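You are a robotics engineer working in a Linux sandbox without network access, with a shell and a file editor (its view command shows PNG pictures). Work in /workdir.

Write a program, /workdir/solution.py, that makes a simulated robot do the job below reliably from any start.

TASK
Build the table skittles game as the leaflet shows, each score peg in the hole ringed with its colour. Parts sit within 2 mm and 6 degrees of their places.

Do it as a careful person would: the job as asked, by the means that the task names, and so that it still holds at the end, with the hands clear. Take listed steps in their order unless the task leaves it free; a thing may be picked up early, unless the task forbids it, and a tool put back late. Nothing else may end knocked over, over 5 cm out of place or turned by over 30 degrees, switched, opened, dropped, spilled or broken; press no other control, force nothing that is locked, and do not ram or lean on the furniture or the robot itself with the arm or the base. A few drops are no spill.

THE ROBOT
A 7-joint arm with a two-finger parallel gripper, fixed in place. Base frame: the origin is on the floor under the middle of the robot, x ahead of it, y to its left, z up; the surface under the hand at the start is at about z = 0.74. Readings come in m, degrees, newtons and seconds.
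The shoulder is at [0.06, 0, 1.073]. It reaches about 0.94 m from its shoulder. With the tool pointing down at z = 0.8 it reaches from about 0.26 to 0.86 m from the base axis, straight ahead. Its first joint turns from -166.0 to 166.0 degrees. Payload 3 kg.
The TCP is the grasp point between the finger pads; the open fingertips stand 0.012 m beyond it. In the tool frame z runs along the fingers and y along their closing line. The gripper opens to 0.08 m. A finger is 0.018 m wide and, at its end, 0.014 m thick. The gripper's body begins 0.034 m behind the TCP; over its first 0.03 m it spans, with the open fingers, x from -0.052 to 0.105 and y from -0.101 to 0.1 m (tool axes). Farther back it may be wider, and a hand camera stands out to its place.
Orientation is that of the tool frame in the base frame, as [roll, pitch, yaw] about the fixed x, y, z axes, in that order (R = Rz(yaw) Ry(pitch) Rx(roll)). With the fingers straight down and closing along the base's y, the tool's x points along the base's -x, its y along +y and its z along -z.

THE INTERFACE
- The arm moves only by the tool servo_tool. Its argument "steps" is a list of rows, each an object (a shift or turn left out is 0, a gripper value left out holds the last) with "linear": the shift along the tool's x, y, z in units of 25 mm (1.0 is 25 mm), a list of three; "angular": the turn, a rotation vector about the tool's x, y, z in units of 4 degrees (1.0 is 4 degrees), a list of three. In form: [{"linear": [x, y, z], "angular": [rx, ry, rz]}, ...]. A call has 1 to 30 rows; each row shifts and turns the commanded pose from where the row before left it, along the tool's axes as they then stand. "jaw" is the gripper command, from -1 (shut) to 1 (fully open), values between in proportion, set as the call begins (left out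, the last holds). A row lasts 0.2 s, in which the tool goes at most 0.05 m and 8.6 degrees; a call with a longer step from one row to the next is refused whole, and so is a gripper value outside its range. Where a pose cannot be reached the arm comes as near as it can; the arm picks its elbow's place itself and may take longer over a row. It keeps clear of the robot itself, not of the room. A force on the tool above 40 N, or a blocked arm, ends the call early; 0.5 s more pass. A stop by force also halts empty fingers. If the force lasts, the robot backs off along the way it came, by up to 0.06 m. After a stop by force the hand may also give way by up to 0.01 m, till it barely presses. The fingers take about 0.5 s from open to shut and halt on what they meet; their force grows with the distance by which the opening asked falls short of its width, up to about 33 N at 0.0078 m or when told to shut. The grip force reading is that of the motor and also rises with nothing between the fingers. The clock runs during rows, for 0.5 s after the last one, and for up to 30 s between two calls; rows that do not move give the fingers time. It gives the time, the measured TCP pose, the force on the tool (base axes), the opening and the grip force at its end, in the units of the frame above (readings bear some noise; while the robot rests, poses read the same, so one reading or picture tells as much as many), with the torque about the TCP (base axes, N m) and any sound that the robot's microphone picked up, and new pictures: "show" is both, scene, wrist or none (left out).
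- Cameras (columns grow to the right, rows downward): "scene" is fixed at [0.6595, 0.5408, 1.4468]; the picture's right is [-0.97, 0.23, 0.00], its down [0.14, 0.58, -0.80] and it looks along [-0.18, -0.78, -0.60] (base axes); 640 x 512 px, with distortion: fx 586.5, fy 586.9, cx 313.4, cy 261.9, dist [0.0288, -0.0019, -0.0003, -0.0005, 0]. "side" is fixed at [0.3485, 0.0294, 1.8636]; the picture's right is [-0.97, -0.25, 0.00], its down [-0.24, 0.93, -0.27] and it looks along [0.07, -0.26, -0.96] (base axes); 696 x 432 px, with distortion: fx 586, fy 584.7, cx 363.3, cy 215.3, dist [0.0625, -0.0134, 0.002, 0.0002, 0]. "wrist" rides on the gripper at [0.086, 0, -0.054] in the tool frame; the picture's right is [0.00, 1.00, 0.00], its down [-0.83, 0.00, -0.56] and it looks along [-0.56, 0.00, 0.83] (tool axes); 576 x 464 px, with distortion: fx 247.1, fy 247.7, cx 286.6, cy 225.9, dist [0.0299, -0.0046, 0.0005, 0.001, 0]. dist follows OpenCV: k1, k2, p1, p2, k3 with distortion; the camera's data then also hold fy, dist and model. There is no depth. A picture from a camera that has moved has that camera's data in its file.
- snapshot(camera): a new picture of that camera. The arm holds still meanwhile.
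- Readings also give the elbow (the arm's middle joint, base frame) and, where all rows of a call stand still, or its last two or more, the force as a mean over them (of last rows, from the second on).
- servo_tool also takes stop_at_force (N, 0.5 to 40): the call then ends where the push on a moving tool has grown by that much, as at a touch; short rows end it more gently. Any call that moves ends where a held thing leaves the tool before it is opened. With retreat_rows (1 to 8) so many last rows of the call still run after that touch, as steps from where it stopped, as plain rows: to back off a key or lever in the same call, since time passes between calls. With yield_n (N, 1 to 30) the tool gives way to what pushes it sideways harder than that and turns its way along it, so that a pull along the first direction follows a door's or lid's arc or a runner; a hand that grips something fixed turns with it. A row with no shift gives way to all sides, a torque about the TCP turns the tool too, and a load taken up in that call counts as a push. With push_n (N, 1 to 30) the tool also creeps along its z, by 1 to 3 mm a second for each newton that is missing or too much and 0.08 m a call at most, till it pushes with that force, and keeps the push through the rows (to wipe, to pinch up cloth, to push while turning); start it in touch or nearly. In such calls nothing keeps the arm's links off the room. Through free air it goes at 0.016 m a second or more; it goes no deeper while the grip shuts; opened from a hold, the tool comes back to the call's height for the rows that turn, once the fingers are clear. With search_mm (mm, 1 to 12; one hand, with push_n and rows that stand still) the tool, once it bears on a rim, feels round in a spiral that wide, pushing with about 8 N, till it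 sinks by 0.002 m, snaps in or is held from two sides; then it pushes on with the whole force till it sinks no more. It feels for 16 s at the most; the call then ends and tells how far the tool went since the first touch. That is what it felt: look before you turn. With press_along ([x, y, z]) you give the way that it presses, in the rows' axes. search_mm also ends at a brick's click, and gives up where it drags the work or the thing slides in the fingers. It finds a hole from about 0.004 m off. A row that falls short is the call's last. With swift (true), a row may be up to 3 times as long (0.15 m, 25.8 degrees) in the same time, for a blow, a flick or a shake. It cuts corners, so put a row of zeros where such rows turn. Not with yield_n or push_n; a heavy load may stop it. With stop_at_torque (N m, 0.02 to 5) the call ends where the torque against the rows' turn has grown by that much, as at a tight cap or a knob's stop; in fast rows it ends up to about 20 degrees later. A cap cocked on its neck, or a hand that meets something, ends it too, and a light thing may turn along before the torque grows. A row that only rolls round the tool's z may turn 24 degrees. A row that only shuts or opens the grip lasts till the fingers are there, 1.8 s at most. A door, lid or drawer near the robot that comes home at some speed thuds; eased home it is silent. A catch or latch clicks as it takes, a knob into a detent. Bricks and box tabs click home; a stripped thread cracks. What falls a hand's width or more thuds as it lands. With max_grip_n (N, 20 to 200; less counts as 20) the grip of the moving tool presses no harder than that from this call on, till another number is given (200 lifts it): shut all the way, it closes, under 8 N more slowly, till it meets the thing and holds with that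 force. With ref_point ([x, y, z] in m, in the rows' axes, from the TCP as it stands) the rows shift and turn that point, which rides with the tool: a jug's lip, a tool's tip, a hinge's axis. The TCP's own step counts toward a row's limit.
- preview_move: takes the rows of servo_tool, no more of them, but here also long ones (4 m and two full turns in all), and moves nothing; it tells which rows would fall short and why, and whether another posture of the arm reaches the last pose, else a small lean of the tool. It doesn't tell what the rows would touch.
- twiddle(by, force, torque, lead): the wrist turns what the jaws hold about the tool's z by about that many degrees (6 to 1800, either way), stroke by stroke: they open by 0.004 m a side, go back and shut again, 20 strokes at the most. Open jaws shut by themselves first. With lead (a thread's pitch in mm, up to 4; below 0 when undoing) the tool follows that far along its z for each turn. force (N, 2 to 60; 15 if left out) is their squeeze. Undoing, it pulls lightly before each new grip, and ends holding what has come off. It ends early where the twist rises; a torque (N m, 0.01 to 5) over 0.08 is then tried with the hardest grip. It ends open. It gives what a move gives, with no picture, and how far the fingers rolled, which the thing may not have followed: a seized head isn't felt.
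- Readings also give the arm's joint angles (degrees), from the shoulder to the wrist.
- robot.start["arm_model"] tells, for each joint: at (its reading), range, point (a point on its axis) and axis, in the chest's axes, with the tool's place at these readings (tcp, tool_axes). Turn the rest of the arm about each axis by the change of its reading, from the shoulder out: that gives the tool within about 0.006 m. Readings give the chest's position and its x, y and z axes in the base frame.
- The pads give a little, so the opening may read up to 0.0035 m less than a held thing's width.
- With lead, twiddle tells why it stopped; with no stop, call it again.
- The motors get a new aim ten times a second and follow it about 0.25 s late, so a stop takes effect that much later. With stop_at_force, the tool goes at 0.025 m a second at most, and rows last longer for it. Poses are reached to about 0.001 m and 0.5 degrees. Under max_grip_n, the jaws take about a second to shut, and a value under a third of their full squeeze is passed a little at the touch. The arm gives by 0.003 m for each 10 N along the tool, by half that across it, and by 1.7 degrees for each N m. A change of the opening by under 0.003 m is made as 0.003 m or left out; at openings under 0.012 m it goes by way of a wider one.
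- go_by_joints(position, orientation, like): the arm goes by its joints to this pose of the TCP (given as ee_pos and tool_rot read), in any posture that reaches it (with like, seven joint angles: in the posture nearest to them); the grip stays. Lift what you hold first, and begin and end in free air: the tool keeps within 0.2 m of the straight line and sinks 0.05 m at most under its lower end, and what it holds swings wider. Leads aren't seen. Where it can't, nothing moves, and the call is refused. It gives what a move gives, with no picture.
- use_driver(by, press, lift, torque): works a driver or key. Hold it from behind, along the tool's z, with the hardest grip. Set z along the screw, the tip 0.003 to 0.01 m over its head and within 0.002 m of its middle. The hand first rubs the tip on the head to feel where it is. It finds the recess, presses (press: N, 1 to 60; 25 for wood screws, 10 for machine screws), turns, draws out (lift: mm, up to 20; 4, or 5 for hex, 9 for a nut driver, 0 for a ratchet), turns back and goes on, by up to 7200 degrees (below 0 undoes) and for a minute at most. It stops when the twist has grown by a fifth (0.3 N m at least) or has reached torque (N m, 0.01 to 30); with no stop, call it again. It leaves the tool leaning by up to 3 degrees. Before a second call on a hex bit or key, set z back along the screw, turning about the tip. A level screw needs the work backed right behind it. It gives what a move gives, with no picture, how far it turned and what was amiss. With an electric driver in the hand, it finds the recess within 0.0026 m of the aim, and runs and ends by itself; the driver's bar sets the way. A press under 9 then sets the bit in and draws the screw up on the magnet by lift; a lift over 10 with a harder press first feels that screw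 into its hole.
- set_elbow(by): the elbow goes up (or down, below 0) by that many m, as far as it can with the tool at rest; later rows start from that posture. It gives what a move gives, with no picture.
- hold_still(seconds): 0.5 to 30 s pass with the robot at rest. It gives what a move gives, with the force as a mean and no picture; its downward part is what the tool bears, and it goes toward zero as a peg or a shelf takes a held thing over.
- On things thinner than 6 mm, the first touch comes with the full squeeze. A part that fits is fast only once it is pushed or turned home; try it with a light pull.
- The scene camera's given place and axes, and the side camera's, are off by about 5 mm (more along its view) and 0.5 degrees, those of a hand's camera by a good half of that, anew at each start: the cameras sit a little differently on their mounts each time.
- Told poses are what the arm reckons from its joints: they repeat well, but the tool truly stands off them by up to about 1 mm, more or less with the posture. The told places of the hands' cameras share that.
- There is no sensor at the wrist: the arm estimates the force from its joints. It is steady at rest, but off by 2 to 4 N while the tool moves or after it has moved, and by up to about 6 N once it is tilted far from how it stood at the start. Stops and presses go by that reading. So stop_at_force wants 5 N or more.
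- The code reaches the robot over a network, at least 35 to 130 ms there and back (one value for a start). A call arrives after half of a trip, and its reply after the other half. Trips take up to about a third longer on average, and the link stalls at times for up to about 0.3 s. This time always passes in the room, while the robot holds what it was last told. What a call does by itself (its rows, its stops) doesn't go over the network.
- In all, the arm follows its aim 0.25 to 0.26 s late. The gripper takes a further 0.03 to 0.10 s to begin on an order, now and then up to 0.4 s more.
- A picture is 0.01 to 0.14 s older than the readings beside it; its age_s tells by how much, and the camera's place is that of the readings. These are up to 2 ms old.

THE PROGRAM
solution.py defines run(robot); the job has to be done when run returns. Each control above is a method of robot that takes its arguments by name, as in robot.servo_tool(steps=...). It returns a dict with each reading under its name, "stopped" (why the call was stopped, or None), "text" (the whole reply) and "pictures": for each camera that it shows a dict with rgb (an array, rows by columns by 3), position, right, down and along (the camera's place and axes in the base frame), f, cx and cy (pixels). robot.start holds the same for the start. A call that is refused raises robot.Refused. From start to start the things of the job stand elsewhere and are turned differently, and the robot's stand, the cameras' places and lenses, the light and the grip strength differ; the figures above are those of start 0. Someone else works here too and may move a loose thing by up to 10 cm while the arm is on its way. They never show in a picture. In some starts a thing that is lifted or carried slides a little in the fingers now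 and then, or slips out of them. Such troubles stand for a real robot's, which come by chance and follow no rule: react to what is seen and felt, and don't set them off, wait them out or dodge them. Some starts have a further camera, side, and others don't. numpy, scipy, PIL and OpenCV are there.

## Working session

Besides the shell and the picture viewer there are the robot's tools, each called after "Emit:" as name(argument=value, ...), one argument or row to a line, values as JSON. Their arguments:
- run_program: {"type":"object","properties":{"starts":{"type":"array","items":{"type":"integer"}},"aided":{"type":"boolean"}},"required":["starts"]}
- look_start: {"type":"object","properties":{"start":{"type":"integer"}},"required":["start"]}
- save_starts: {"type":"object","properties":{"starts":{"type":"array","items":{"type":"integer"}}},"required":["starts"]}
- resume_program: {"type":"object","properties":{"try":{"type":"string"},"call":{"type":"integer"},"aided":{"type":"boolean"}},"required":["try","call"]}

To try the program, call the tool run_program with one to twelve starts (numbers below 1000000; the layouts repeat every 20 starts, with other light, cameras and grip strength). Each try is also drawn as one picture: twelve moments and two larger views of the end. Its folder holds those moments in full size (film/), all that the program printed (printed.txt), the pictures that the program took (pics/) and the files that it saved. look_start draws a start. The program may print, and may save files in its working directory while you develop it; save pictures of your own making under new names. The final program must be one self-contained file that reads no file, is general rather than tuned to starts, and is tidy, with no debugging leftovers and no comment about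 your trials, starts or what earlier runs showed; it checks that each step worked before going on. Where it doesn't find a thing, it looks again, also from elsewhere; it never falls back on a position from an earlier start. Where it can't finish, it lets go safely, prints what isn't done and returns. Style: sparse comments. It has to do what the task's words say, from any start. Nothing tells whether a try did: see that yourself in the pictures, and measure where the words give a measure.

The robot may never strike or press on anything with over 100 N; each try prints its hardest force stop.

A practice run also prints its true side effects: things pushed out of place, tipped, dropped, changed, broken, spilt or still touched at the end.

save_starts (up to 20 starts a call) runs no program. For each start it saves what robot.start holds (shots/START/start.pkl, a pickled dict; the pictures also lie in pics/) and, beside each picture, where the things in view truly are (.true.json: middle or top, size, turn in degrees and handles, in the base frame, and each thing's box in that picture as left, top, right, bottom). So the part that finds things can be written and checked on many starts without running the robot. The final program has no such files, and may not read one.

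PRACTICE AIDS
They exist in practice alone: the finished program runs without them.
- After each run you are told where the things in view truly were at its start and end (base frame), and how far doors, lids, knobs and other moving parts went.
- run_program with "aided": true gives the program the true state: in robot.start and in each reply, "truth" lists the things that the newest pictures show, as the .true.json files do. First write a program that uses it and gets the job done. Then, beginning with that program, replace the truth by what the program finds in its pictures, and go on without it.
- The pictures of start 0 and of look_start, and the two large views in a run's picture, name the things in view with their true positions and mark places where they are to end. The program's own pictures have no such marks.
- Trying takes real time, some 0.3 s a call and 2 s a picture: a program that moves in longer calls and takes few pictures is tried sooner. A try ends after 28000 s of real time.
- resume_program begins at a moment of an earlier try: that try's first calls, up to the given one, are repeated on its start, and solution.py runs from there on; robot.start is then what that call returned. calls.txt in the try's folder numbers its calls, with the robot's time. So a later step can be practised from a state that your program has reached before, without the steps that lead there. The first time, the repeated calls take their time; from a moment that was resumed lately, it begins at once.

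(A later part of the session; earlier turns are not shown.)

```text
start 65: the program ran to its end; ended at 967 s after 512 calls; force stops 0; side effects: none; picture: runs/036_start65/film.png
truly, at the start (base frame, m): skittle table middle [0.343, 0.484, 0.758], turned -45.0 degrees; corner post middle [0.051, 0.814, 0.764], turned 91.0 degrees; corner post middle [0.183, 0.67, 0.773], turned -10.0 degrees; corner post middle [0.169, 0.756, 0.773], turned -139.0 degrees; corner post middle [0.222, 0.759, 0.773], turned -89.0 degrees; long rail middle [0.046, 0.569, 0.766], turned -45.0 degrees; short rail middle [0.105, 0.629, 0.766], turned -45.0 degrees; long rail middle [0.076, 0.599, 0.766], turned -45.0 degrees; short rail middle [0.135, 0.658, 0.766], turned -45.0 degrees; small skittle middle [0.397, 0.211, 0.78], turned -5.0 degrees; small skittle middle [0.315, 0.255, 0.78], turned 115.0 degrees; small skittle middle [0.548, 0.138, 0.78], turned 140.0 degrees; small skittle middle [0.677, 0.239, 0.771], turned 14.0 degrees; king skittle middle [0.426, 0.317, 0.786], turned 90.0 degrees; small skittle middle [0.434, 0.235, 0.78], turned 62.0 degrees; small skittle middle [0.568, 0.286, 0.78], turned -126.0 degrees
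truly, at the end (base frame, m): skittle table middle [0.343, 0.482, 0.758], turned -45.0 degrees; corner post middle [0.361, 0.352, 0.781], turned 45.0 degrees; corner post middle [0.212, 0.5, 0.781], turned -45.0 degrees; corner post middle [0.474, 0.465, 0.781], turned 135.0 degrees; corner post middle [0.325, 0.613, 0.781], turned -135.0 degrees; long rail middle [0.4, 0.539, 0.781], turned -45.0 degrees; short rail middle [0.268, 0.557, 0.781], turned -135.0 degrees; long rail middle [0.287, 0.426, 0.781], turned -45.0 degrees; short rail middle [0.418, 0.409, 0.781], turned -135.0 degrees; small skittle middle [0.399, 0.464, 0.795], turned 21.0 degrees; small skittle middle [0.399, 0.427, 0.795], turned 26.0 degrees; small skittle middle [0.323, 0.427, 0.795], turned -177.0 degrees; small skittle middle [0.323, 0.465, 0.795], turned 89.0 degrees; king skittle middle [0.361, 0.465, 0.801], turned -28.0 degrees; small skittle middle [0.399, 0.502, 0.795], turned -77.0 degrees; small skittle middle [0.322, 0.503, 0.795], turned 163.0 degrees
 60.  38.] p0 L0 aim(0.2 q0.81) t[ 0.  -0.2 -0.1] w10.9 h(0.0 -0.1 0.2 q0.79/0.90) b(-0.0 0.1 0.0|1.00 101) b(0.1 0.1 -0.0|0.95 84) 0.9 0.8 0.3  end[-0.1  0.1 -0.5] F0 b(0.2 -0.1 0.0|1.00 78) re(1.0 q0.59 m0.77)
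   inspect top [273.  96.  27.] t49.0 q0.56 moved 0.5 sure 0.00
19 912s top [273.  96.  27.] p25 L24 aim(0.3 q0.39) t[ 0.9 -0.  -0.3] w9.0 h(-0.1 -0.1 0.1 q0.73/0.49) b(-0.3 -0.2 0.0|1.00 103) b(0.1 0.2 -0.1|0.88 101) 0.5 0.8 0.9 1.0 0.9 0.6 0.7 0.5  end[-0.7  0.4 -0.5] F4 b(-0.4 0.2 0.1|1.00 87) to(0.8 q0.62 m0.76)
   audit b(0.4 -0.2 -0.1|1.00 299) lo(0.7 q0.67 m0.85) lo(0.5 q0.68 m0.84) sh(0.6 q0.73 m0.85) sh(1.1 q0.60 m0.88) po(0.8 q0.56 m0.83) po(0.7 q0.65 m0.80) po(1.0 q0.64 m0.79) po(0.8 q0.61 m0.76) ki(0.5 q0.86 m0.98) sk(0.7 q0.58 m0.80) sk(0.7 q0.51 m0.79) sk(0.7 q0.49 m0.82) sk(0.7 q0.68 m0.88) sk(0.7 q0.62 m0.83) sk(0.7 q0.63 m0.87) sk(0.4 q0.50 m0.83) sk(0.5 q0.59 m0.84) bl(0.5 q0.47 m0.71) re(0.4 q0.51 m0.80) to(0.7 q0.64 m0.78)

The game is built.
------------------------------------------------------------------------------------------------------------------------------------------------------------------------------------------------------------------------------------------------------------------------------------------------------------------------------------------------------------------------------------------------------------------------------------------------------------------------------------------------------------------------------------------------------------------------------------------------------------------------------------------------------------------------------------------------------------------------------------------------------------------------------------------------------------------------------------------------------------------------------------------------------------------------------------------------------------------------------------------------------------------------------------------------------------------------------------------------------------------------------------------------------------------------------------------------------------------------------------------------------------------------------------------------------------------------------------------------------------------------------------------------------------------------------------------------------------------------------------------------------------------------------------------------------------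 time 967.0 []

start 66: the program ran to its end; ended at 4226 s after 1321 calls; force stops 0; side effects: game pin1 on the floor; picture: runs/036_start66/film.png
truly, at the start (base frame, m): skittle table middle [0.414, 0.484, 0.758], turned -45.0 degrees; corner post middle [0.236, 0.728, 0.773], turned 158.0 degrees; corner post middle [0.265, 0.77, 0.773], turned 117.0 degrees; corner post middle [0.176, 0.738, 0.773], turned -97.0 degrees; corner post middle [0.25, 0.559, 0.773], turned -146.0 degrees; long rail middle [0.117, 0.569, 0.766], turned -45.0 degrees; short rail middle [0.176, 0.629, 0.766], turned -45.0 degrees; long rail middle [0.146, 0.599, 0.766], turned -45.0 degrees; short rail middle [0.143, 0.827, 0.744], turned 29.0 degrees; small skittle middle [0.468, 0.155, 0.771], turned -123.0 degrees; small skittle middle [0.298, 0.325, 0.771], turned 81.0 degrees; small skittle middle [0.614, 0.182, 0.78], turned -67.0 degrees; small skittle middle [0.738, 0.274, 0.78], turned 1.0 degrees; king skittle middle [0.605, 0.447, 0.786], turned 8.0 degrees; small skittle middle [0.617, 0.307, 0.78], turned -73.0 degrees; small skittle middle [0.545, 0.121, 0.78], turned 73.0 degrees
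truly, at the end (base frame, m): skittle table middle [0.411, 0.483, 0.758], turned -45.0 degrees; corner post middle [0.28, 0.501, 0.781], turned -46.0 degrees; corner post middle [0.427, 0.351, 0.781], turned 45.0 degrees; corner post middle [0.394, 0.614, 0.781], turned -136.0 degrees; corner post middle [0.541, 0.464, 0.781], turned 135.0 degrees; long rail middle [0.468, 0.539, 0.781], turned -45.0 degrees; short rail middle [0.338, 0.558, 0.781], turned -135.0 degrees; long rail middle [0.354, 0.427, 0.781], turned -46.0 degrees; short rail middle [0.484, 0.407, 0.781], turned 45.0 degrees; small skittle middle [0.529, 0.317, 0.78], turned 71.0 degrees; small skittle middle [0.176, 0.278, 0.009], turned -177.0 degrees; small skittle middle [0.588, 0.261, 0.78], turned -5.0 degrees; small skittle middle [0.586, 0.178, 0.78], turned 11.0 degrees; king skittle middle [0.428, 0.465, 0.801], turned 74.0 degrees; small skittle middle [0.39, 0.503, 0.795], turned -163.0 degrees; small skittle middle [0.482, 0.248, 0.758], turned 67.0 degrees
 t0.0 q0.80 moved 0.2 sure 0.00
10 3961s skittle [200. -35.  40.] p0 L0 aim(0.4 q0.75) t[-0.1  0.6  0.1] w14.0 h(-0.2 -0.1 -0.0 q0.67/0.70) b(0.4 -0.1 -0.0|1.00 185) b(-0.3 -0.1 0.0|0.91 165) 0.3  end[ 0.3 -0.   0.3] F4 b(-0.1 0.1 -0.0|1.00 171) sk(0.6 q0.42 m0.87)
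12 4029s skittle [ -3. -31.  55.] p25 L25 aim(0.9 q0.47) t[-0.3 -0.4 -0.1] w14.0 h(0.1 0.1 -0.1 q0.86/0.81)  down0.1 F1
   inspect skittle [201. -35.  40.] t0.0 q0.83 moved 0.4 sure 0.00
10 4138s skittle [201. -35.  40.] p0 L0 aim(0.5 q0.73) t[-0.2 -0.1 -0. ] w14.3 h(0.1 0.1 -0.1 q0.78/0.77) b(-0.0 0.3 0.1|0.99 187) b(0.0 -0.2 -0.1|0.96 159) 0.7 0.4 0.6 0.4  end[ 0.   0.3 -0. ] F4 b(-0.1 0.1 -0.0|1.00 158) sk(0.4 q0.75 m0.91)
12 4202s skittle [ -3. -30.  55.] p35 L35 aim(0.5 q0.64) t[-0.4  0.1  0.1] w14.0 h(-0.0 -0.1 0.0 q0.90/0.90)  down-0.1 F2
Not in place: skittle, skittle, skittle, skittle, skittle, blue peg, red peg, top.
------------------------------------------------------------------------------------------------------------------------------------------------------------------------------------------------------------------------------------------------------------------------------------------------------------------------------------------------------------------------------------------------------------------------------------------------------------------------------------------------------------------------------------------------------------------------------------------------------------------------------------------------------------------------------------------------------------------------------------------------------------------------------------------------------------------------------------------------------------------------------------------------------------------------------------------------------------------------------------------------------------------------------------------------------------------------------------------------------------------------------------------------------------------------------------------------------------------------------------------------------------------------------------------------------------------------------------------------------------------------------------------------------------------------------------------------------------------------------------------------------------------------------------------------------------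 time 4225.5 ['skittle', 'skittle', 'skittle', 'skittle', 'skittle', 'blue peg', 'red peg', 'top']

start 67: the program ran to its end; ended at 1017 s after 492 calls; force stops 0; side effects: none; picture: runs/036_start67/film.png
truly, at the start (base frame, m): skittle table middle [0.378, 0.52, 0.758], turned -45.0 degrees; corner post middle [0.085, 0.852, 0.764], turned -4.0 degrees; corner post middle [0.214, 0.716, 0.773], turned 34.0 degrees; corner post middle [0.175, 0.76, 0.773], turned 128.0 degrees; corner post middle [0.268, 0.79, 0.773], turned 98.0 degrees; long rail middle [0.081, 0.605, 0.766], turned -45.0 degrees; short rail middle [0.141, 0.664, 0.766], turned -45.0 degrees; long rail middle [0.111, 0.634, 0.766], turned -45.0 degrees; short rail middle [0.137, 0.819, 0.763], turned 49.0 degrees; small skittle middle [0.648, 0.209, 0.771], turned 126.0 degrees; small skittle middle [0.499, 0.351, 0.78], turned -45.0 degrees; small skittle middle [0.699, 0.348, 0.78], turned 140.0 degrees; small skittle middle [0.425, 0.251, 0.78], turned 8.0 degrees; king skittle middle [0.479, 0.39, 0.786], turned 50.0 degrees; small skittle middle [0.58, 0.365, 0.78], turned 51.0 degrees; small skittle middle [0.542, 0.27, 0.78], turned 35.0 degrees
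truly, at the end (base frame, m): skittle table middle [0.375, 0.521, 0.758], turned -45.0 degrees; corner post middle [0.393, 0.39, 0.781], turned 45.0 degrees; corner post middle [0.506, 0.503, 0.781], turned 135.0 degrees; corner post middle [0.357, 0.651, 0.781], turned -135.0 degrees; corner post middle [0.244, 0.538, 0.781], turned -45.0 degrees; long rail middle [0.432, 0.577, 0.781], turned -45.0 degrees; short rail middle [0.3, 0.594, 0.781], turned -135.0 degrees; long rail middle [0.319, 0.464, 0.781], turned -45.0 degrees; short rail middle [0.45, 0.447, 0.781], turned -135.0 degrees; small skittle middle [0.355, 0.465, 0.795], turned 78.0 degrees; small skittle middle [0.355, 0.503, 0.795], turned 12.0 degrees; small skittle middle [0.431, 0.503, 0.795], turned -67.0 degrees; small skittle middle [0.432, 0.465, 0.795], turned -176.0 degrees; king skittle middle [0.393, 0.504, 0.801], turned 63.0 degrees; small skittle middle [0.354, 0.541, 0.795], turned -55.0 degrees; small skittle middle [0.393, 0.465, 0.795], turned -27.0 degrees
  0.7 -0.1] F-0 b(-0.1 -0.1 0.1|1.00 79) bl(0.3 q0.33 m0.73)
18 927s red peg [190.  60.  39.] p0 L0 aim(0.4 q0.85) t[ 0.2 -0.   0.1] w10.8 h(0.1 0.0 0.2 q0.91/0.89) b(0.1 -0.1 -0.0|1.00 99) b(-0.0 -0.2 0.0|0.96 82) 0.4 0.2  end[-0.4  0.2 -0.1] F1 b(-0.1 -0.0 0.1|1.00 76) re(0.8 q0.69 m0.80)
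19 965s top [379. -78.  35.] p0 L0 aim(0.5 q0.59) t[ 0.2 -0.5  0.5] w9.3 h(0.3 0.0 -0.0 q0.75/0.77) b(-0.1 0.3 -0.1|1.00 92) b(0.3 -0.1 0.0|0.97 60) 0.3 0.3 0.4 0.4 0.4  end[-0.2  0.1 -0.6] F-1 b(-0.1 0.1 0.0|1.00 72) to(0.4 q0.60 m0.77)
   audit b(0.1 0.0 -0.0|1.00 300) lo(0.5 q0.67 m0.87) lo(0.6 q0.68 m0.82) sh(0.9 q0.74 m0.84) sh(1.2 q0.63 m0.89) po(0.5 q0.61 m0.77) po(0.8 q0.58 m0.73) po(0.9 q0.65 m0.81) po(0.7 q0.59 m0.81) ki(0.8 q0.87 m0.97) sk(0.7 q0.50 m0.84) sk(0.6 q0.52 m0.91) sk(0.8 q0.49 m0.82) sk(0.7 q0.54 m0.87) sk(0.5 q0.59 m0.90) sk(0.7 q0.43 m0.87) sk(0.6 q0.61 m0.93) sk(0.5 q0.51 m0.91) bl(1.2 q0.50 m0.80) re(0.7 q0.61 m0.85) to(0.9 q0.58 m0.75)

The game is built.
------------------------------------------------------------------------------------------------------------------------------------------------------------------------------------------------------------------------------------------------------------------------------------------------------------------------------------------------------------------------------------------------------------------------------------------------------------------------------------------------------------------------------------------------------------------------------------------------------------------------------------------------------------------------------------------------------------------------------------------------------------------------------------------------------------------------------------------------------------------------------------------------------------------------------------------------------------------------------------------------------------------------------------------------------------------------------------------------------------------------------------------------------------------------------------------------------------------------------------------------------------------------------------------------------------------------------------------------------------------------------------------------------------------------------------------------------------------------------------------------------------------------------------------------------------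 time 1016.8 []

start 68: the program ran to its end; ended at 1422 s after 689 calls; force stops 0; side effects: none; picture: runs/036_start68/film.png
truly, at the start (base frame, m): skittle table middle [0.409, -0.35, 0.758], turned -135.0 degrees; corner post middle [0.682, -0.013, 0.764], turned 107.0 degrees; corner post middle [0.75, -0.127, 0.773], turned -57.0 degrees; corner post middle [0.641, -0.169, 0.773], turned 164.0 degrees; corner post middle [0.587, -0.224, 0.773], turned -35.0 degrees; long rail middle [0.491, -0.052, 0.766], turned -135.0 degrees; short rail middle [0.66, -0.24, 0.763], turned 39.0 degrees; long rail middle [0.521, -0.081, 0.766], turned -135.0 degrees; short rail middle [0.581, -0.14, 0.766], turned -135.0 degrees; small skittle middle [0.087, -0.454, 0.78], turned -29.0 degrees; small skittle middle [0.402, -0.622, 0.749], turned -130.0 degrees; small skittle middle [0.187, -0.479, 0.78], turned 158.0 degrees; small skittle middle [0.042, -0.473, 0.78], turned 18.0 degrees; king skittle middle [0.332, -0.557, 0.786], turned 36.0 degrees; small skittle middle [0.207, -0.587, 0.78], turned -29.0 degrees; small skittle middle [0.273, -0.726, 0.749], turned -147.0 degrees
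truly, at the end (base frame, m): skittle table middle [0.409, -0.35, 0.758], turned -135.0 degrees; corner post middle [0.54, -0.331, 0.781], turned 135.0 degrees; corner post middle [0.278, -0.369, 0.781], turned -44.0 degrees; corner post middle [0.426, -0.219, 0.781], turned -135.0 degrees; corner post middle [0.393, -0.481, 0.781], turned 45.0 degrees; long rail middle [0.352, -0.294, 0.781], turned 45.0 degrees; short rail middle [0.336, -0.425, 0.781], turned -45.0 degrees; long rail middle [0.466, -0.406, 0.781], turned 45.0 degrees; short rail middle [0.483, -0.275, 0.781], turned 135.0 degrees; small skittle middle [0.429, -0.405, 0.795], turned 67.0 degrees; small skittle middle [0.353, -0.406, 0.795], turned 27.0 degrees; small skittle middle [0.429, -0.367, 0.795], turned -111.0 degrees; small skittle middle [0.353, -0.329, 0.795], turned 120.0 degrees; king skittle middle [0.391, -0.368, 0.801], turned 87.0 degrees; small skittle middle [0.391, -0.329, 0.795], turned -16.0 degrees; small skittle middle [0.392, -0.406, 0.795], turned 60.0 degrees
-0.0|0.96 76) bl(1.0 q0.65 m0.82)
18 1324s red peg [190.  60.  39.] p0 L0 aim(0.1 q0.71) t[ 0.1 -0.1 -0.6] w10.5 h(-0.1 -0.1 0.1 q0.83/0.87) b(0.3 0.1 0.1|0.99 97) b(-0.4 -0.2 0.0|0.95 83) 0.6 0.6 0.5 0.5 0.8 0.5 0.7 0.6  end[0.3 0.  0.1] F2 b(0.2 0.1 -0.0|0.99 74) re(1.2 q0.59 m0.83)
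19 1368s top [ 254. -157.   35.] p0 L0 aim(0.7 q0.56) t[ 0.6 -0.1  0.3] w9.0 h(0.4 0.2 0.0 q0.67/0.69) b(0.2 -0.0 0.0|1.00 105) b(-0.5 -0.1 -0.0|0.90 71) 0.6 0.8 0.7 0.5 0.4  end[-0.4  0.2 -0.1] F-1 b(0.3 -0.0 -0.0|1.00 94) to(0.9 q0.67 m0.80)
   audit b(0.2 0.1 -0.1|0.99 292) lo(1.6 q0.71 m0.86) lo(0.7 q0.66 m0.84) sh(1.4 q0.69 m0.84) sh(1.8 q0.57 m0.76) po(0.4 q0.55 m0.74) po(1.4 q0.50 m0.62) po(1.2 q0.55 m0.70) po(0.6 q0.52 m0.73) ki(0.5 q0.80 m0.99) sk(0.5 q0.55 m0.80) sk(0.8 q0.59 m0.77) sk(0.5 q0.58 m0.84) sk(0.7 q0.67 m0.88) sk(1.0 q0.67 m0.86) sk(0.6 q0.58 m0.78) sk(0.4 q0.59 m0.85) sk(0.3 q0.65 m0.88) bl(1.8 q0.47 m0.67) re(2.2 q0.40 m0.70) to(0.5 q0.65 m0.78)

The game is built.
------------------------------------------------------------------------------------------------------------------------------------------------------------------------------------------------------------------------------------------------------------------------------------------------------------------------------------------------------------------------------------------------------------------------------------------------------------------------------------------------------------------------------------------------------------------------------------------------------------------------------------------------------------------------------------------------------------------------------------------------------------------------------------------------------------------------------------------------------------------------------------------------------------------------------------------------------------------------------------------------------------------------------------------------------------------------------------------------------------------------------------------------------------------------------------------------------------------------------------------------------------------------------------------------------------------------------------------------------------------------------------------------------------------------------------------------------------------------------------------------------------------------------------------------------------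 time 1421.9 []

start 69: the program ran to its end; ended at 1352 s after 645 calls; force stops 0; side effects: none; picture: runs/036_start69/film.png
truly, at the start (base frame, m): skittle table middle [0.343, 0.484, 0.758], turned -45.0 degrees; corner post middle [0.094, 0.757, 0.773], turned 22.0 degrees; corner post middle [0.089, 0.846, 0.751], turned -146.0 degrees; corner post middle [0.161, 0.653, 0.773], turned -51.0 degrees; corner post middle [0.259, 0.71, 0.773], turned -83.0 degrees; long rail middle [0.046, 0.569, 0.766], turned -45.0 degrees; short rail middle [0.08, 0.653, 0.766], turned 134.0 degrees; long rail middle [0.076, 0.599, 0.766], turned -45.0 degrees; short rail middle [0.026, 0.755, 0.744], turned -137.0 degrees; small skittle middle [0.498, 0.174, 0.78], turned 102.0 degrees; small skittle middle [0.351, 0.226, 0.78], turned 92.0 degrees; small skittle middle [0.541, 0.315, 0.78], turned 77.0 degrees; small skittle middle [0.595, 0.261, 0.78], turned -71.0 degrees; king skittle middle [0.303, 0.272, 0.786], turned -156.0 degrees; small skittle middle [0.625, 0.223, 0.78], turned 126.0 degrees; small skittle middle [0.585, 0.185, 0.78], turned 115.0 degrees
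truly, at the end (base frame, m): skittle table middle [0.343, 0.484, 0.758], turned -45.0 degrees; corner post middle [0.212, 0.502, 0.781], turned -45.0 degrees; corner post middle [0.36, 0.354, 0.781], turned 45.0 degrees; corner post middle [0.474, 0.467, 0.781], turned 135.0 degrees; corner post middle [0.325, 0.616, 0.781], turned -135.0 degrees; long rail middle [0.4, 0.541, 0.781], turned -45.0 degrees; short rail middle [0.269, 0.559, 0.781], turned -135.0 degrees; long rail middle [0.286, 0.428, 0.781], turned -45.0 degrees; short rail middle [0.417, 0.41, 0.781], turned 45.0 degrees; small skittle middle [0.399, 0.467, 0.795], turned 113.0 degrees; small skittle middle [0.399, 0.428, 0.795], turned 81.0 degrees; small skittle middle [0.399, 0.505, 0.795], turned -151.0 degrees; small skittle middle [0.322, 0.504, 0.795], turned -89.0 degrees; king skittle middle [0.361, 0.466, 0.801], turned 139.0 degrees; small skittle middle [0.322, 0.467, 0.795], turned -125.0 degrees; small skittle middle [0.361, 0.428, 0.795], turned 157.0 degrees
0.1] F1 b(-0.1 0.2 0.0|0.99 77) bl(1.2 q0.77 m0.88)
18 1265s red peg [190.  59.  38.] p0 L0 aim(0.3 q0.76) t[-0.3  0.  -0.7] w10.6 h(0.2 0.1 0.2 q0.80/0.91) b(0.5 -0.1 0.1|1.00 99) b(0.0 -0.0 0.0|1.00 82) 0.7 0.6 0.6 0.5 0.7 0.7 0.5  end[-0.7  0.1 -0.8] F2 b(-0.3 -0.1 -0.1|0.97 80) re(1.1 q0.66 m0.81)
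19 1303s top [296. 114.  35.] p0 L0 aim(0.3 q0.51) t[ 0.   0.3 -0.4] w9.2 h(0.1 -0.1 0.0 q0.82/0.81) b(-0.1 0.2 -0.1|1.00 91) b(-0.1 -0.1 0.1|0.93 61) 0.4 0.1  end[-0.   0.2 -0.3] F2 b(0.4 0.1 0.0|1.00 74) to(0.6 q0.66 m0.77)
   audit b(-0.2 -0.1 0.0|1.00 293) lo(0.8 q0.66 m0.86) lo(0.4 q0.71 m0.87) sh(1.5 q0.71 m0.84) sh(0.8 q0.68 m0.90) po(0.8 q0.56 m0.82) po(0.6 q0.69 m0.82) po(0.6 q0.57 m0.74) po(0.4 q0.60 m0.76) ki(0.6 q0.88 m0.99) sk(0.7 q0.56 m0.88) sk(0.2 q0.74 m0.93) sk(0.5 q0.58 m0.87) sk(0.7 q0.64 m0.85) sk(0.5 q0.62 m0.88) sk(0.4 q0.70 m0.92) sk(0.6 q0.64 m0.90) sk(0.4 q0.63 m0.86) bl(0.5 q0.51 m0.77) re(0.6 q0.58 m0.86) to(0.5 q0.65 m0.79)

The game is built.
------------------------------------------------------------------------------------------------------------------------------------------------------------------------------------------------------------------------------------------------------------------------------------------------------------------------------------------------------------------------------------------------------------------------------------------------------------------------------------------------------------------------------------------------------------------------------------------------------------------------------------------------------------------------------------------------------------------------------------------------------------------------------------------------------------------------------------------------------------------------------------------------------------------------------------------------------------------------------------------------------------------------------------------------------------------------------------------------------------------------------------------------------------------------------------------------------------------------------------------------------------------------------------------------------------------------------------------------------------------------------------------------------------------------------------------------------------------------------------------------------------------------------------------------------------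 time 1352.0 []

start 70: the program ran to its end; ended at 1204 s after 614 calls; force stops 0; side effects: none; picture: runs/036_start70/film.png
truly, at the start (base frame, m): skittle table middle [0.343, 0.484, 0.758], turned -45.0 degrees; corner post middle [0.152, 0.692, 0.773], turned -48.0 degrees; corner post middle [0.212, 0.703, 0.773], turned 13.0 degrees; corner post middle [0.018, 0.714, 0.773], turned 55.0 degrees; corner post middle [0.267, 0.806, 0.751], turned -64.0 degrees; long rail middle [-0.027, 0.619, 0.763], turned 126.0 degrees; short rail middle [0.105, 0.629, 0.766], turned -45.0 degrees; long rail middle [0.076, 0.599, 0.766], turned -45.0 degrees; short rail middle [0.145, 0.757, 0.763], turned 46.0 degrees; small skittle middle [0.478, 0.099, 0.78], turned -90.0 degrees; small skittle middle [0.22, 0.351, 0.78], turned -110.0 degrees; small skittle middle [0.479, 0.3, 0.78], turned 165.0 degrees; small skittle middle [0.518, 0.229, 0.78], turned -135.0 degrees; king skittle middle [0.441, 0.327, 0.786], turned -131.0 degrees; small skittle middle [0.564, 0.163, 0.78], turned 84.0 degrees; small skittle middle [0.537, 0.33, 0.78], turned 179.0 degrees
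truly, at the end (base frame, m): skittle table middle [0.343, 0.485, 0.758], turned -45.0 degrees; corner post middle [0.326, 0.616, 0.781], turned -135.0 degrees; corner post middle [0.474, 0.467, 0.781], turned 135.0 degrees; corner post middle [0.212, 0.502, 0.781], turned -45.0 degrees; corner post middle [0.361, 0.354, 0.781], turned 45.0 degrees; long rail middle [0.4, 0.541, 0.781], turned 135.0 degrees; short rail middle [0.417, 0.41, 0.781], turned 45.0 degrees; long rail middle [0.286, 0.428, 0.781], turned -45.0 degrees; short rail middle [0.269, 0.559, 0.781], turned 45.0 degrees; small skittle middle [0.361, 0.428, 0.795], turned -61.0 degrees; small skittle middle [0.398, 0.467, 0.795], turned 136.0 degrees; small skittle middle [0.323, 0.428, 0.795], turned -94.0 degrees; small skittle middle [0.399, 0.505, 0.795], turned 148.0 degrees; king skittle middle [0.361, 0.466, 0.801], turned 178.0 degrees; small skittle middle [0.361, 0.504, 0.795], turned 23.0 degrees; small skittle middle [0.322, 0.467, 0.795], turned 66.0 degrees
9. -81.] [ 39.  25.   2. 116.  -1.  39. -80.]
18 1114s red peg [190.  59.  38.] p0 L0 aim(0.4 q0.74) t[-0.2  0.1 -0.4] w10.4 h(0.2 0.1 0.2 q0.70/0.79) b(0.1 0.2 0.0|1.00 98) b(0.1 -0.1 0.0|1.00 81) 0.9 0.8 1.1 0.9 0.8 0.2  end[-0.4  0.2 -0.4] F2 b(-0.2 0.2 0.0|1.00 76) re(0.8 q0.65 m0.81)
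19 1154s top [ 260. -125.   35.] p0 L0 aim(0.7 q0.64) t[-0.1  0.1  0.8] w9.2 h(0.5 0.3 0.1 q0.79/0.79) b(0.3 -0.1 -0.1|1.00 105) b(-0.4 0.1 -0.0|0.91 77) 0.4 0.5 0.7 0.5 0.4  end[0.5 0.3 0. ] F-1 b(0.0 -0.3 0.1|1.00 91) to(0.6 q0.64 m0.76)
   audit b(0.2 0.3 -0.0|1.00 290) lo(1.0 q0.70 m0.88) lo(0.7 q0.71 m0.86) sh(0.7 q0.60 m0.86) sh(1.9 q0.71 m0.84) po(0.6 q0.57 m0.79) po(1.3 q0.59 m0.83) po(0.7 q0.57 m0.74) ki(0.7 q0.83 m0.96) sk(0.5 q0.66 m0.88) sk(0.7 q0.46 m0.82) sk(0.5 q0.58 m0.85) sk(1.0 q0.53 m0.83) sk(0.6 q0.65 m0.89) sk(0.8 q0.47 m0.81) sk(0.6 q0.50 m0.87) sk(0.5 q0.58 m0.86) bl(0.5 q0.48 m0.74) re(0.6 q0.55 m0.81) to(0.6 q0.62 m0.76) po(0.4 q0.56 m0.76)

The game is built.
------------------------------------------------------------------------------------------------------------------------------------------------------------------------------------------------------------------------------------------------------------------------------------------------------------------------------------------------------------------------------------------------------------------------------------------------------------------------------------------------------------------------------------------------------------------------------------------------------------------------------------------------------------------------------------------------------------------------------------------------------------------------------------------------------------------------------------------------------------------------------------------------------------------------------------------------------------------------------------------------------------------------------------------------------------------------------------------------------------------------------------------------------------------------------------------------------------------------------------------------------------------------------------------------------------------------------------------------------------------------------------------------------------------------------------------------------------------------------------------------------------------------------------------------------------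 time 1203.6 []

start 71: the program ran to its end; ended at 964 s after 491 calls; force stops 0; side effects: none; picture: runs/036_start71/film.png
truly, at the start (base frame, m): skittle table middle [0.414, 0.484, 0.758], turned -45.0 degrees; corner post middle [0.081, 0.762, 0.764], turned 142.0 degrees; corner post middle [0.248, 0.778, 0.773], turned 6.0 degrees; corner post middle [0.209, 0.757, 0.773], turned 111.0 degrees; corner post middle [0.311, 0.623, 0.773], turned -94.0 degrees; long rail middle [0.117, 0.569, 0.766], turned -45.0 degrees; short rail middle [0.176, 0.629, 0.766], turned -45.0 degrees; long rail middle [0.146, 0.599, 0.766], turned -45.0 degrees; short rail middle [0.206, 0.658, 0.766], turned -45.0 degrees; small skittle middle [0.722, 0.337, 0.78], turned -10.0 degrees; small skittle middle [0.441, 0.286, 0.78], turned 175.0 degrees; small skittle middle [0.561, 0.129, 0.78], turned -129.0 degrees; small skittle middle [0.604, 0.04, 0.771], turned -63.0 degrees; king skittle middle [0.622, 0.449, 0.786], turned -106.0 degrees; small skittle middle [0.677, 0.106, 0.771], turned -140.0 degrees; small skittle middle [0.609, 0.15, 0.78], turned 35.0 degrees
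truly, at the end (base frame, m): skittle table middle [0.413, 0.482, 0.758], turned -44.0 degrees; corner post middle [0.544, 0.466, 0.781], turned 136.0 degrees; corner post middle [0.432, 0.352, 0.781], turned 46.0 degrees; corner post middle [0.393, 0.613, 0.781], turned -134.0 degrees; corner post middle [0.282, 0.498, 0.781], turned -44.0 degrees; long rail middle [0.357, 0.425, 0.781], turned -44.0 degrees; short rail middle [0.338, 0.556, 0.781], turned -134.0 degrees; long rail middle [0.469, 0.54, 0.781], turned -44.0 degrees; short rail middle [0.488, 0.41, 0.781], turned -134.0 degrees; small skittle middle [0.392, 0.464, 0.795], turned -119.0 degrees; small skittle middle [0.469, 0.465, 0.795], turned 102.0 degrees; small skittle middle [0.431, 0.426, 0.795], turned 176.0 degrees; small skittle middle [0.468, 0.504, 0.795], turned 146.0 degrees; king skittle middle [0.431, 0.465, 0.801], turned -30.0 degrees; small skittle middle [0.393, 0.426, 0.795], turned -10.0 degrees; small skittle middle [0.392, 0.503, 0.795], turned -10.0 degrees
106) b(0.3 0.4 -0.0|0.95 26) 0.5 0.4 0.4 0.6 0.2  end[-0.1  0.5  9.8] F0 SEARCH[-0.6 -0.8 -2.1] b(-0.1 -0.4 0.0|0.98 53) re(0.3 q0.46 m0.72)
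   posture [-1.  1.  7. -0. -0.  0.] [   7.   49.   19.   78.  -17.   56. -127.] [  21.   47.    0.   78.    0.   55. -135.] [  21.   47.   -1.   78.    1.   55. -136.]
19 919s top [398.  79.  35.] p0 L0 aim(0.3 q0.47) t[0.2 0.2 0.1] w9.0 h(0.3 0.1 0.0 q0.70/0.72) b(-0.2 -0.0 -0.0|0.98 104) b(0.2 -0.0 0.1|0.99 73) 0.0  end[ 0.1  0.2 -0.1] F1 b(-0.3 0.1 -0.1|0.97 97) to(0.8 q0.60 m0.77)
   audit b(0.3 -0.0 -0.1|1.00 292) lo(1.2 q0.66 m0.82) lo(1.5 q0.71 m0.88) sh(0.6 q0.76 m0.85) sh(1.0 q0.61 m0.87) po(0.7 q0.58 m0.74) po(1.3 q0.57 m0.83) po(0.5 q0.57 m0.80) po(0.8 q0.60 m0.77) ki(0.9 q0.85 m0.95) sk(0.5 q0.66 m0.94) sk(0.7 q0.69 m0.92) sk(0.5 q0.43 m0.84) sk(0.7 q0.48 m0.87) sk(0.4 q0.53 m0.85) sk(0.4 q0.55 m0.88) sk(0.9 q0.47 m0.83) sk(0.6 q0.55 m0.86) bl(0.8 q0.55 m0.73) re(0.5 q0.63 m0.83) to(0.7 q0.62 m0.79)

The game is built.
------------------------------------------------------------------------------------------------------------------------------------------------------------------------------------------------------------------------------------------------------------------------------------------------------------------------------------------------------------------------------------------------------------------------------------------------------------------------------------------------------------------------------------------------------------------------------------------------------------------------------------------------------------------------------------------------------------------------------------------------------------------------------------------------------------------------------------------------------------------------------------------------------------------------------------------------------------------------------------------------------------------------------------------------------------------------------------------------------------------------------------------------------------------------------------------------------------------------------------------------------------------------------------------------------------------------------------------------------------------------------------------------------------------------------------------------------------------------------------------------------------------------------------------------------------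 time 963.7 []
```

```bash
cd /workdir; python3 dev/show.py 036_start66 | cut -c1-240 | head -110
```

```text
== 036_start66
 mat [-0.05 0.38 0 0 0 -0.05] [0.05 -0.38 0 0 0 0.05]
 found [('short rail', ([-433., 50., 4]), 90, 0.88), ('top', ([426., -134., 18]), 49, 0.49)] {}
Trouble: the post slid in the fingers and has to be taken anew.
2 237s post [-298 46 33] p0 L0 SLID(0.0 16.4 1.0 q0.36/0.78) MAT SLID(0.0 16.8 0.6 q0.35/0.75) down0.0
2 335s post [-220 71 33] p0 L0 0.4 end[-0.1 0.1 9.3] SEARCH[-0.6 -2.4 0.1] b(-0.6 -1.5 0.4|0.90 142)
3 410s post [-308 96 33] p0 L0 0.4 end[0 -0.3 9.9] SEARCH[-0.2 -0.3 0.3]
7 597s short rail [-434 50 4] p45 L45 down0.9
 inspect short rail [279 -94 84] t90.0 q0.77 moved 1.5
7 666s short rail [279 -94 84] p35 L55 SLID(1.0 -0.1 0.8 q0.46/0.61) MAT SLID(1.1 -0.3 0.8 q0.51/0.66) down-0.2
7 736s short rail [-282 71 23] p0 L0 0.2 end[0 -0.8 1.7] SEARCH[0.5 -6.2 -0.6] b(0.2 -2.2 -0.9|0.94 202)
 posture [-1 4 6 -0 -0 -0] [22 44 21 89 -19 50 -109] [39 42 0 89 0 49 -119] [38 42 2 89 -2 49 -118]
 TRAVEL stopped in row 6: the held thing left the tool [-116.98 180.05 -4.11 -0.23 0 39.56] [22 11.8 10.9 129.9 -3.9 38.4 -149.3] [50.96 27.49 0 105.04 -0.01 47.31 -173.6 ]
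Trouble: stopped in row 6: the held thing left the tool.
13 963s skittle [350 -164 40] p0 L0 [stopped in row 6: the held thing left the tool; the commande]
 found [('skittle', ([215., -119., 18]), 94, 0.79)] {}
 TRAVEL stopped in row 5: the held thing left the tool [217.66 20.06 17.21 0.4 -0.2 -150.16] [37 -4.2 17.4 155.9 2.7 27.9 -142.7] [48.73 23.15 0 112.06 0.02 44.85 4.17]
Trouble: stopped in row 5: the held thing left the tool.
15 1126s skittle [31 -194 31] p0 L0 [stopped in row 5: the held thing left the tool; the commande]
 found [('skittle', ([18., -100., 36]), 94, 0.34)] {}
 gone skittle [17.67 -99.9 36.29] 0.2256505869602073
 found [('skittle', ([59., -65., 33]), 94, 0.3)] {}
 inspect skittle [48 -65 33] t93.8 q0.30 moved 10.9
 shifted skittle [48.15 -64.98 32.82] [60.44 -65.15 33.76] 12.32561597160275 0.32761652332438873
15 1316s skittle [51 -31 55] p0 L0 down0.2
14 1384s skittle [24 -58 55] p0 L0 down0.4
12 1457s skittle [-3 -31 55] p0 L0 down0.5
 lost skittle [36.89 -56.59 33.92] 0.2690950036931856
 found [('skittle', ([11., -97., 36]), 94, 0.32)] {}
aim(0.6 q0.30) DRAG[-23 9] touch-8.8 F[-1 -0 4] F[5 -2 6]
 lost skittle [11.07 -96.71 36.29] 0.2590568433589869
 found [('skittle', ([51., -61., 34]), 94, 0.33)] {}
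 inspect skittle [52 -62 32] t93.8 q0.32 moved 3.6
 shifted skittle [52.24 -62.2 32.03] [58.69 -62.58 31.19] 6.5264319713517 0.3252724921043697
12 1862s skittle [-3 -31 55] p0 L0 down0.4
12 2041s skittle [-3 -31 55] p0 L0 down0.1
12 2216s skittle [-3 -31 55] p12 L11 down0.1
12 2390s skittle [-3 -31 55] p25 L25 down0.2
12 2566s skittle [-3 -31 55] p25 L25 down0.2
12 2788s skittle [-3 -31 55] p0 L0 down0.3
12 2961s skittle [-3 -30 55] p0 L0 down0.1
12 3140s skittle [-3 -31 55] p0 L0 down0.5
12 3312s skittle [-3 -31 55] p25 L25 down-0.2
 posture [-1 -0 1 0 -0 -0] [87 21 -26 136 36 1 -16] [49 18 0 135 -45 3 49] [48 18 1 135 -45 3 48]
12 3488s skittle [-3 -31 55] p25 L24 down0.0
12 3675s skittle [-3 -30 55] p12 L11 down0.2
12 3849s skittle [-3 -30 55] p25 L25 down0.1
12 4029s skittle [-3 -31 55] p25 L25 down0.1
12 4202s skittle [-3 -30 55] p35 L35 down-0.1
Not in place: skittle, skittle, skittle, skittle, skittle, blue peg, red peg, top.
 time 4225.5 ['skittle', 'skittle', 'skittle', 'skittle', 'skittle', 'blue peg', 'red peg', 'top']
```

```bash
cd /workdir; python3 dev/show.py 036_start6[0-57-9] 036_start7 | grep -v "SEARCH\[[-0-9. ]*\]$" | grep -v "^ mat\|^ posture" | cut -c1-200; ls -l --time-style=full-iso runs/036*/printed.txt | awk '{print $7, $9}'
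```

```text
== 036_start60
 TRAVEL stopped in row 4: the held thing left the tool [388.67 -80.79 -6.65 -0.04 -0.08 -75.2 ] [-0.7 18.2 -6.6 125.6 3.4 36.2 50.3] [-50.18 13.58 0 132.64 0.2 33.74 84.76]
Trouble: stopped in row 4: the held thing left the tool.
1 214s post [-385 -20 33] p0 L0 [stopped in row 4: the held thing left the tool; the commande]
 found [('post', ([-384., 79., 20]), 90, 0.74)] {}
Trouble: the post slid in the fingers and has to be taken anew.
1 321s post [-227 71 33] p0 L0 SLID(0.5 19.9 1.3 q0.35/0.81) MAT SLID(0.2 20.7 0.8 q0.31/0.79) down0.3
 inspect post [-384 79 20] t90.0 q0.79 moved 22.5 sure 0.28
3 536s post [-384 79 20] p90 L0 down0.2
 inspect post [-220 85 20] t90.0 q0.80 moved 0.9 sure 0.10
3 598s post [-220 85 20] p45 L45 down-0.6
13 1014s skittle [442 -129 31] p0 L0 aim(0.5 q0.28)
Trouble: the skittle slid in the fingers and has to be taken anew.
16 1114s skittle [217 -147 40] p0 L0 SLID(0.0 15.6 -0.0 q0.16/0.80) MAT SLID(0.2 15.4 0.1 q0.18/0.81) down0.4
The game is built.
 time 1362.9 []
== 036_start61
 found [('short rail', ([-429., 35., 19]), 7, 0.82), ('skittle', ([388., -179., 40]), 0, 0.44)] {}
 TRAVEL stopped in row 4: the held thing left the tool [-253.78 135.16 6.89 0.03 -0.13 89.61] [52.2 54.5 0.2 64.8 -0.2 60.5 52.1] [30.4 39.15 0 90 0.04 50.82 -59.65]
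Trouble: stopped in row 4: the held thing left the tool.
0 134s post [-358 -55 33] p0 L0 [stopped in row 4: the held thing left the tool; the commande]
 found [('post', ([-361., -55., 33]), 0, 0.6)] {}
1 317s post [-341 26 33] p12 L11
2 377s post [-268 104 33] p12 L11
3 442s post [-353 122 33] p35 L34
4 477s long rail [-270 -151 28] p0 L0 0.3 end[-0 -0.2 1.6] SEARCH[-0.4 -1.4 0.5] b(-0.1 -1.9 0.6|0.97 243)
5 534s long rail [-270 -109 27] p0 L0 0.3 end[0.3 0.3 1.6] SEARCH[1.5 -2.2 0.4] b(1.6 -1.7 0.1|0.92 225)
 TRAVEL stopped in row 19: the held thing left the tool [2.97 20.92 4.5 4.95 -3.19 -22.19] [48.2 46.2 1.4 72.8 -6.5 57.6 -16.4] [46.75 49.66 0 65.12 -0.11 65.56 0.19]
Trouble: stopped in row 19: the held thing left the tool.
7 655s short rail [-429 35 19] p35 L40 SLID(-0.8 2.6 -5.2 q0.47/0.82) [stopped in row 19: the held thing left the tool; the command]
 found [('short rail', ([-369., -14., 27]), 9, 0.82)] {}
 TRAVEL stopped in row 4: the held thing left the tool [-50.59 -436.8 -18.56 -6.18 7.38 96.45] [49.8 61.5 1 48.8 -6.7 76.2 -31.9] [14.39 21.12 0 120.66 0.08 38.25 -166.42]
Trouble: stopped in row 4: the held thing left the tool.
7 784s short rail [-369 -14 28] p0 L8 [stopped in row 4: the held thing left the tool; the commande]
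 found [('short rail', ([-311., -6., 22]), 41, 0.65)] {}
 lost short rail [-257.84 38.67 21.64] 0.008626374268480707
 found [('short rail', ([-300., 11., 14]), 83, 0.66)] {}
aim(0.3 q0.79) DRAG[54 45] touch-2.5 F[1 -1 1] F[-3 -1 5]
 inspect short rail [-299 11 13] t90.0 q0.73 moved 3.3
Trouble: the short rail slid in the fingers and has to be taken anew.
7 998s short rail [-299 11 13] p35 L34 SLID(1.1 3.3 1.9 q0.06/0.89) MAT SLID(1.0 3.4 1.9 q0.64/0.96) down-1.4
 lost short rail [360.28 -20.08 83.5 ] 0.034432588994072956
 gone skittle [311.98 -81.55 40 ] 0.04664434966384538
 gone top [382.75 -117.4 35.15] 0.06503568090558197
 found [('short rail', ([331., -87., 14]), 83, 0.73), ('skittle', ([271., -68., 18]), 94, 0.64), ('top', ([391., -135., 27]), 49, 0.61)] {}
 inspect short rail [332 -87 13] t90.0 q0.71 moved 3.3
7 1156s short rail [332 -87 13] p0 L0 down-0.5
7 1224s short rail [-279 85 13] p35 L35 aim(0.6 q0.18) down-0.6
7 1293s short rail [360 -20 84] p35 L55 SLID(0.7 -0.6 0.5 q0.37/0.58) MAT SLID(0.1 -1.8 -0.5 q0.46/0.64) down1.4
 inspect short rail [318 -34 23] t0.0 q0.73 moved 1.6
16 1719s skittle [271 -68 18] p45 L48 down0.3
19 1929s top [390 -136 27] p0 L48
The game is built.
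 time 1982.0 []
== 036_start62
 found [('skittle', ([431., 20., 31]), 0, 0.43), ('skittle', ([176., -163., 40]), 0, 0.4), ('skittle', ([-100., -102., 36]), 49, 0.33)] {}
 lost skittle [-99.85 -102.37 35.52] 0.1282221291904213
 found [] {'skittle': 1}
 found [('skittle', ([-128., 67., 23]), 80, 0.24)] {}
 lost skittle [-127.56 67.44 22.96] 0.05796763442393412
 found [('skittle', ([5., 52., 58]), 30, 0.0)] {}
 lost skittle [4.9 52.47 57.51] 0.09453284426691085
 found [('skittle', ([-77., -51., 49]), 64, 0.3)] {}
 lost skittle [-76.97 -50.77 48.5 ] 0.09807771564965985
 found [('skittle', ([60., -76., 47]), 63, 0.21)] {}
 lost skittle [59.71 -75.61 47.22] 0.1169561181466543
 found [] {'skittle': 1}
 found [('skittle', ([95., -96., 36]), 94, 0.24)] {}
 lost skittle [95.3 -95.5 36.29] 0.2058495293855168
 found [] {'skittle': 1}
 found [('skittle', ([440., -167., 31]), 0, 0.35)] {}
12 1026s skittle [396 111 40] p0 L0 aim(0.6 q0.27)
17 1256s blue peg [330 59 38] p0 L0 b(0.2 0.1 0.1|0.57 37)
The game is built.
 time 1401.9 []
== 036_start63
Trouble: the pictures do not agree on where the board is.
 found [('skittle', ([359., 182., 9]), 94, 0.59)] {}
Trouble: the short rail slid in the fingers and has to be taken anew.
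7 538s short rail [-237 -3 23] p0 L0 0.4 end[-0.2 0.6 12.1] SEARCH[-0.1 -0.9 8.5] MAT SLID(1.2 -0.4 12.1 q0.19/0.92) down0.7
16 1025s skittle [359 182 9] p90 L3 down-3.3
 inspect skittle [320 -65 18] t93.8 q0.62 moved 2.7
16 1080s skittle [320 -65 18] p45 L48 down-0.9
 inspect skittle [319 -66 40] t0.0 q0.58 moved 1.8
The game is built.
 time 1301.6 []
== 036_start64
 found [('post', ([-156., 174., 11]), 90, 0.74)] {}
Trouble: the post slid in the fingers and has to be taken anew.
0 131s post [-264 98 33] p0 L0 SLID(-0.0 20.2 0.4 q0.33/0.58) MAT SLID(-0.0 20.3 0.5 q0.29/0.59) down0.4
3 396s post [-156 175 11] p90 L0 down-0.4
3 453s post [-320 85 20] p45 L44 down-0.1
 TRAVEL stopped in row 26: the held thing left the tool [96.58 42.92 -7.55 -0.29 0.18 -64.74] [63.1 10.8 -36.9 140.4 12.8 31.5 -4 ] [12.5 9 0 139.8 -0.24 31.19 57.74]
Trouble: stopped in row 26: the held thing left the tool.
3 510s post [-300 100 33] p0 L0 [stopped in row 26: the held thing left the tool; the command]
 found [('post', ([2., 6., 38]), 90, 0.64)] {}
3 688s post [2 6 38] p90 L0 down0.1
 inspect post [-303 79 20] t90.0 q0.76 moved 6.0 sure 0.61
3 744s post [-303 79 20] p45 L44 down-0.1
7 971s short rail [-407 81 14] p0 L0 down0.0
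The game is built.
 time 1535.4 []
== 036_start65
 found [('top', ([274., 96., 27]), 49, 0.47)] {}
3 280s post [-440 26 24] p12 L11
6 394s short rail [-270 -66 26] p0 L0 0.4 end[0.2 -0.2 4.6] SEARCH[0.4 -2.8 -0.2] b(1.6 -1.5 0.1|0.96 223)
19 912s top [273 96 27] p25 L24
The game is built.
 time 967.0 []
== 036_start67
0 132s post [-314 25 33] p0 L0 0.3 end[-0.2 -0.1 8 ] SEARCH[-2.6 -3.9 -0.5] b(-1.1 -2.1 0.7|0.97 262)
2 267s post [-269 112 33] p25 L25
The game is built.
 time 1016.8 []
== 036_start68
 found [('skittle', ([199., 185., 9]), 94, 0.73), ('skittle', ([363., 166., 9]), 94, 0.75)] {}
Trouble: the post slid in the fingers and has to be taken anew.
0 173s post [-291 38 33] p0 L0 SLID(-0.1 12.9 0.8 q0.41/0.71) MAT SLID(-0.1 12.9 1.1 q0.34/0.68) down0.0
7 590s short rail [-254 101 23] p25 L24 down-0.3
15 935s skittle [363 167 9] p90 L3 down0.0
15 990s skittle [342 -81 18] p45 L48 down-0.0
16 1110s skittle [199 186 9] p90 L3 down-0.0
16 1168s skittle [341 -81 18] p45 L48 down0.1
The game is built.
 time 1421.9 []
== 036_start69
 found [('short rail', ([-416., -33., 4]), 90, 0.77), ('short rail', ([-306., -67., 25]), 2, 0.67), ('post', ([-436., 76., 11]), 90, 0.77)] {}
3 320s post [-436 76 11] p112 L21 SLID(-2.4 7.4 10.9 q0.50/0.81) MAT SLID(-1.2 0.8 0.0 q0.57/0.69) SLID(-1.1 6.2 10.9 q0.59/0.87) down-0.1
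3 390s post [-260 71 20] p45 L44 down0.1
 inspect short rail [-451 -44 4] t90.0 q0.77 moved 9.2
aim(1.5 q0.88) DRAG[-42 -15] touch0.3 F[1 -1 0] F[3 1 7]
7 728s short rail [-451 -44 4] p35 L34 down-0.3
 inspect short rail [197 -50 85] t90.0 q0.83 moved 6.4
7 794s short rail [197 -50 85] p35 L55 SLID(-0.7 -0.2 0.8 q0.35/0.65) MAT SLID(-0.8 0.1 0.8 q0.34/0.63) down-0.3
The game is built.
 time 1352.0 []
== 036_start70
 found [('post', ([-281., 173., 11]), 90, 0.72)] {}
 TRAVEL stopped in row 13: the held thing left the tool [6.34 51.4 -7.19 -0.24 -0.01 -53.42] [82.7 37.4 -13.9 94.7 11.4 49.2 -34.3] [66.62 34.02 0 99.08 -0.01 46.91 21.65]
Trouble: stopped in row 13: the held thing left the tool.
0 152s post [-247 62 33] p0 L0 [stopped in row 13: the held thing left the tool; the command]
 found [('post', ([-168., 72., 33]), 0, 0.7)] {}
 inspect post [-281 174 11] t90.0 q0.84 moved 0.7 sure 0.21
3 444s post [-281 174 11] p112 L22 down-0.1
3 504s post [-221 85 20] p45 L45 down-0.2
The game is built.
 time 1203.6 []
== 036_start71
0 156s post [-337 47 33] p0 L0 0.4 end[-0.3 0.5 9.1] SEARCH[-0.5 -4 0 ] b(0.7 -2.4 0.7|0.96 171)
The game is built.
 time 963.7 []
07:47:59.582535691 runs/036_start60/printed.txt
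08:02:04.798566583 runs/036_start61/printed.txt
07:50:53.674542054 runs/036_start62/printed.txt
07:46:19.818532045 runs/036_start63/printed.txt
07:50:15.518540659 runs/036_start64/printed.txt
07:41:16.450873386 runs/036_start65/printed.txt
10:21:54.546873221 runs/036_start66/printed.txt
07:41:52.954522291 runs/036_start67/printed.txt
07:48:39.390537146 runs/036_start68/printed.txt
07:47:05.086533699 runs/036_start69/printed.txt
07:44:18.714527618 runs/036_start70/printed.txt
07:40:10.603429661 runs/036_start71/printed.txt
```

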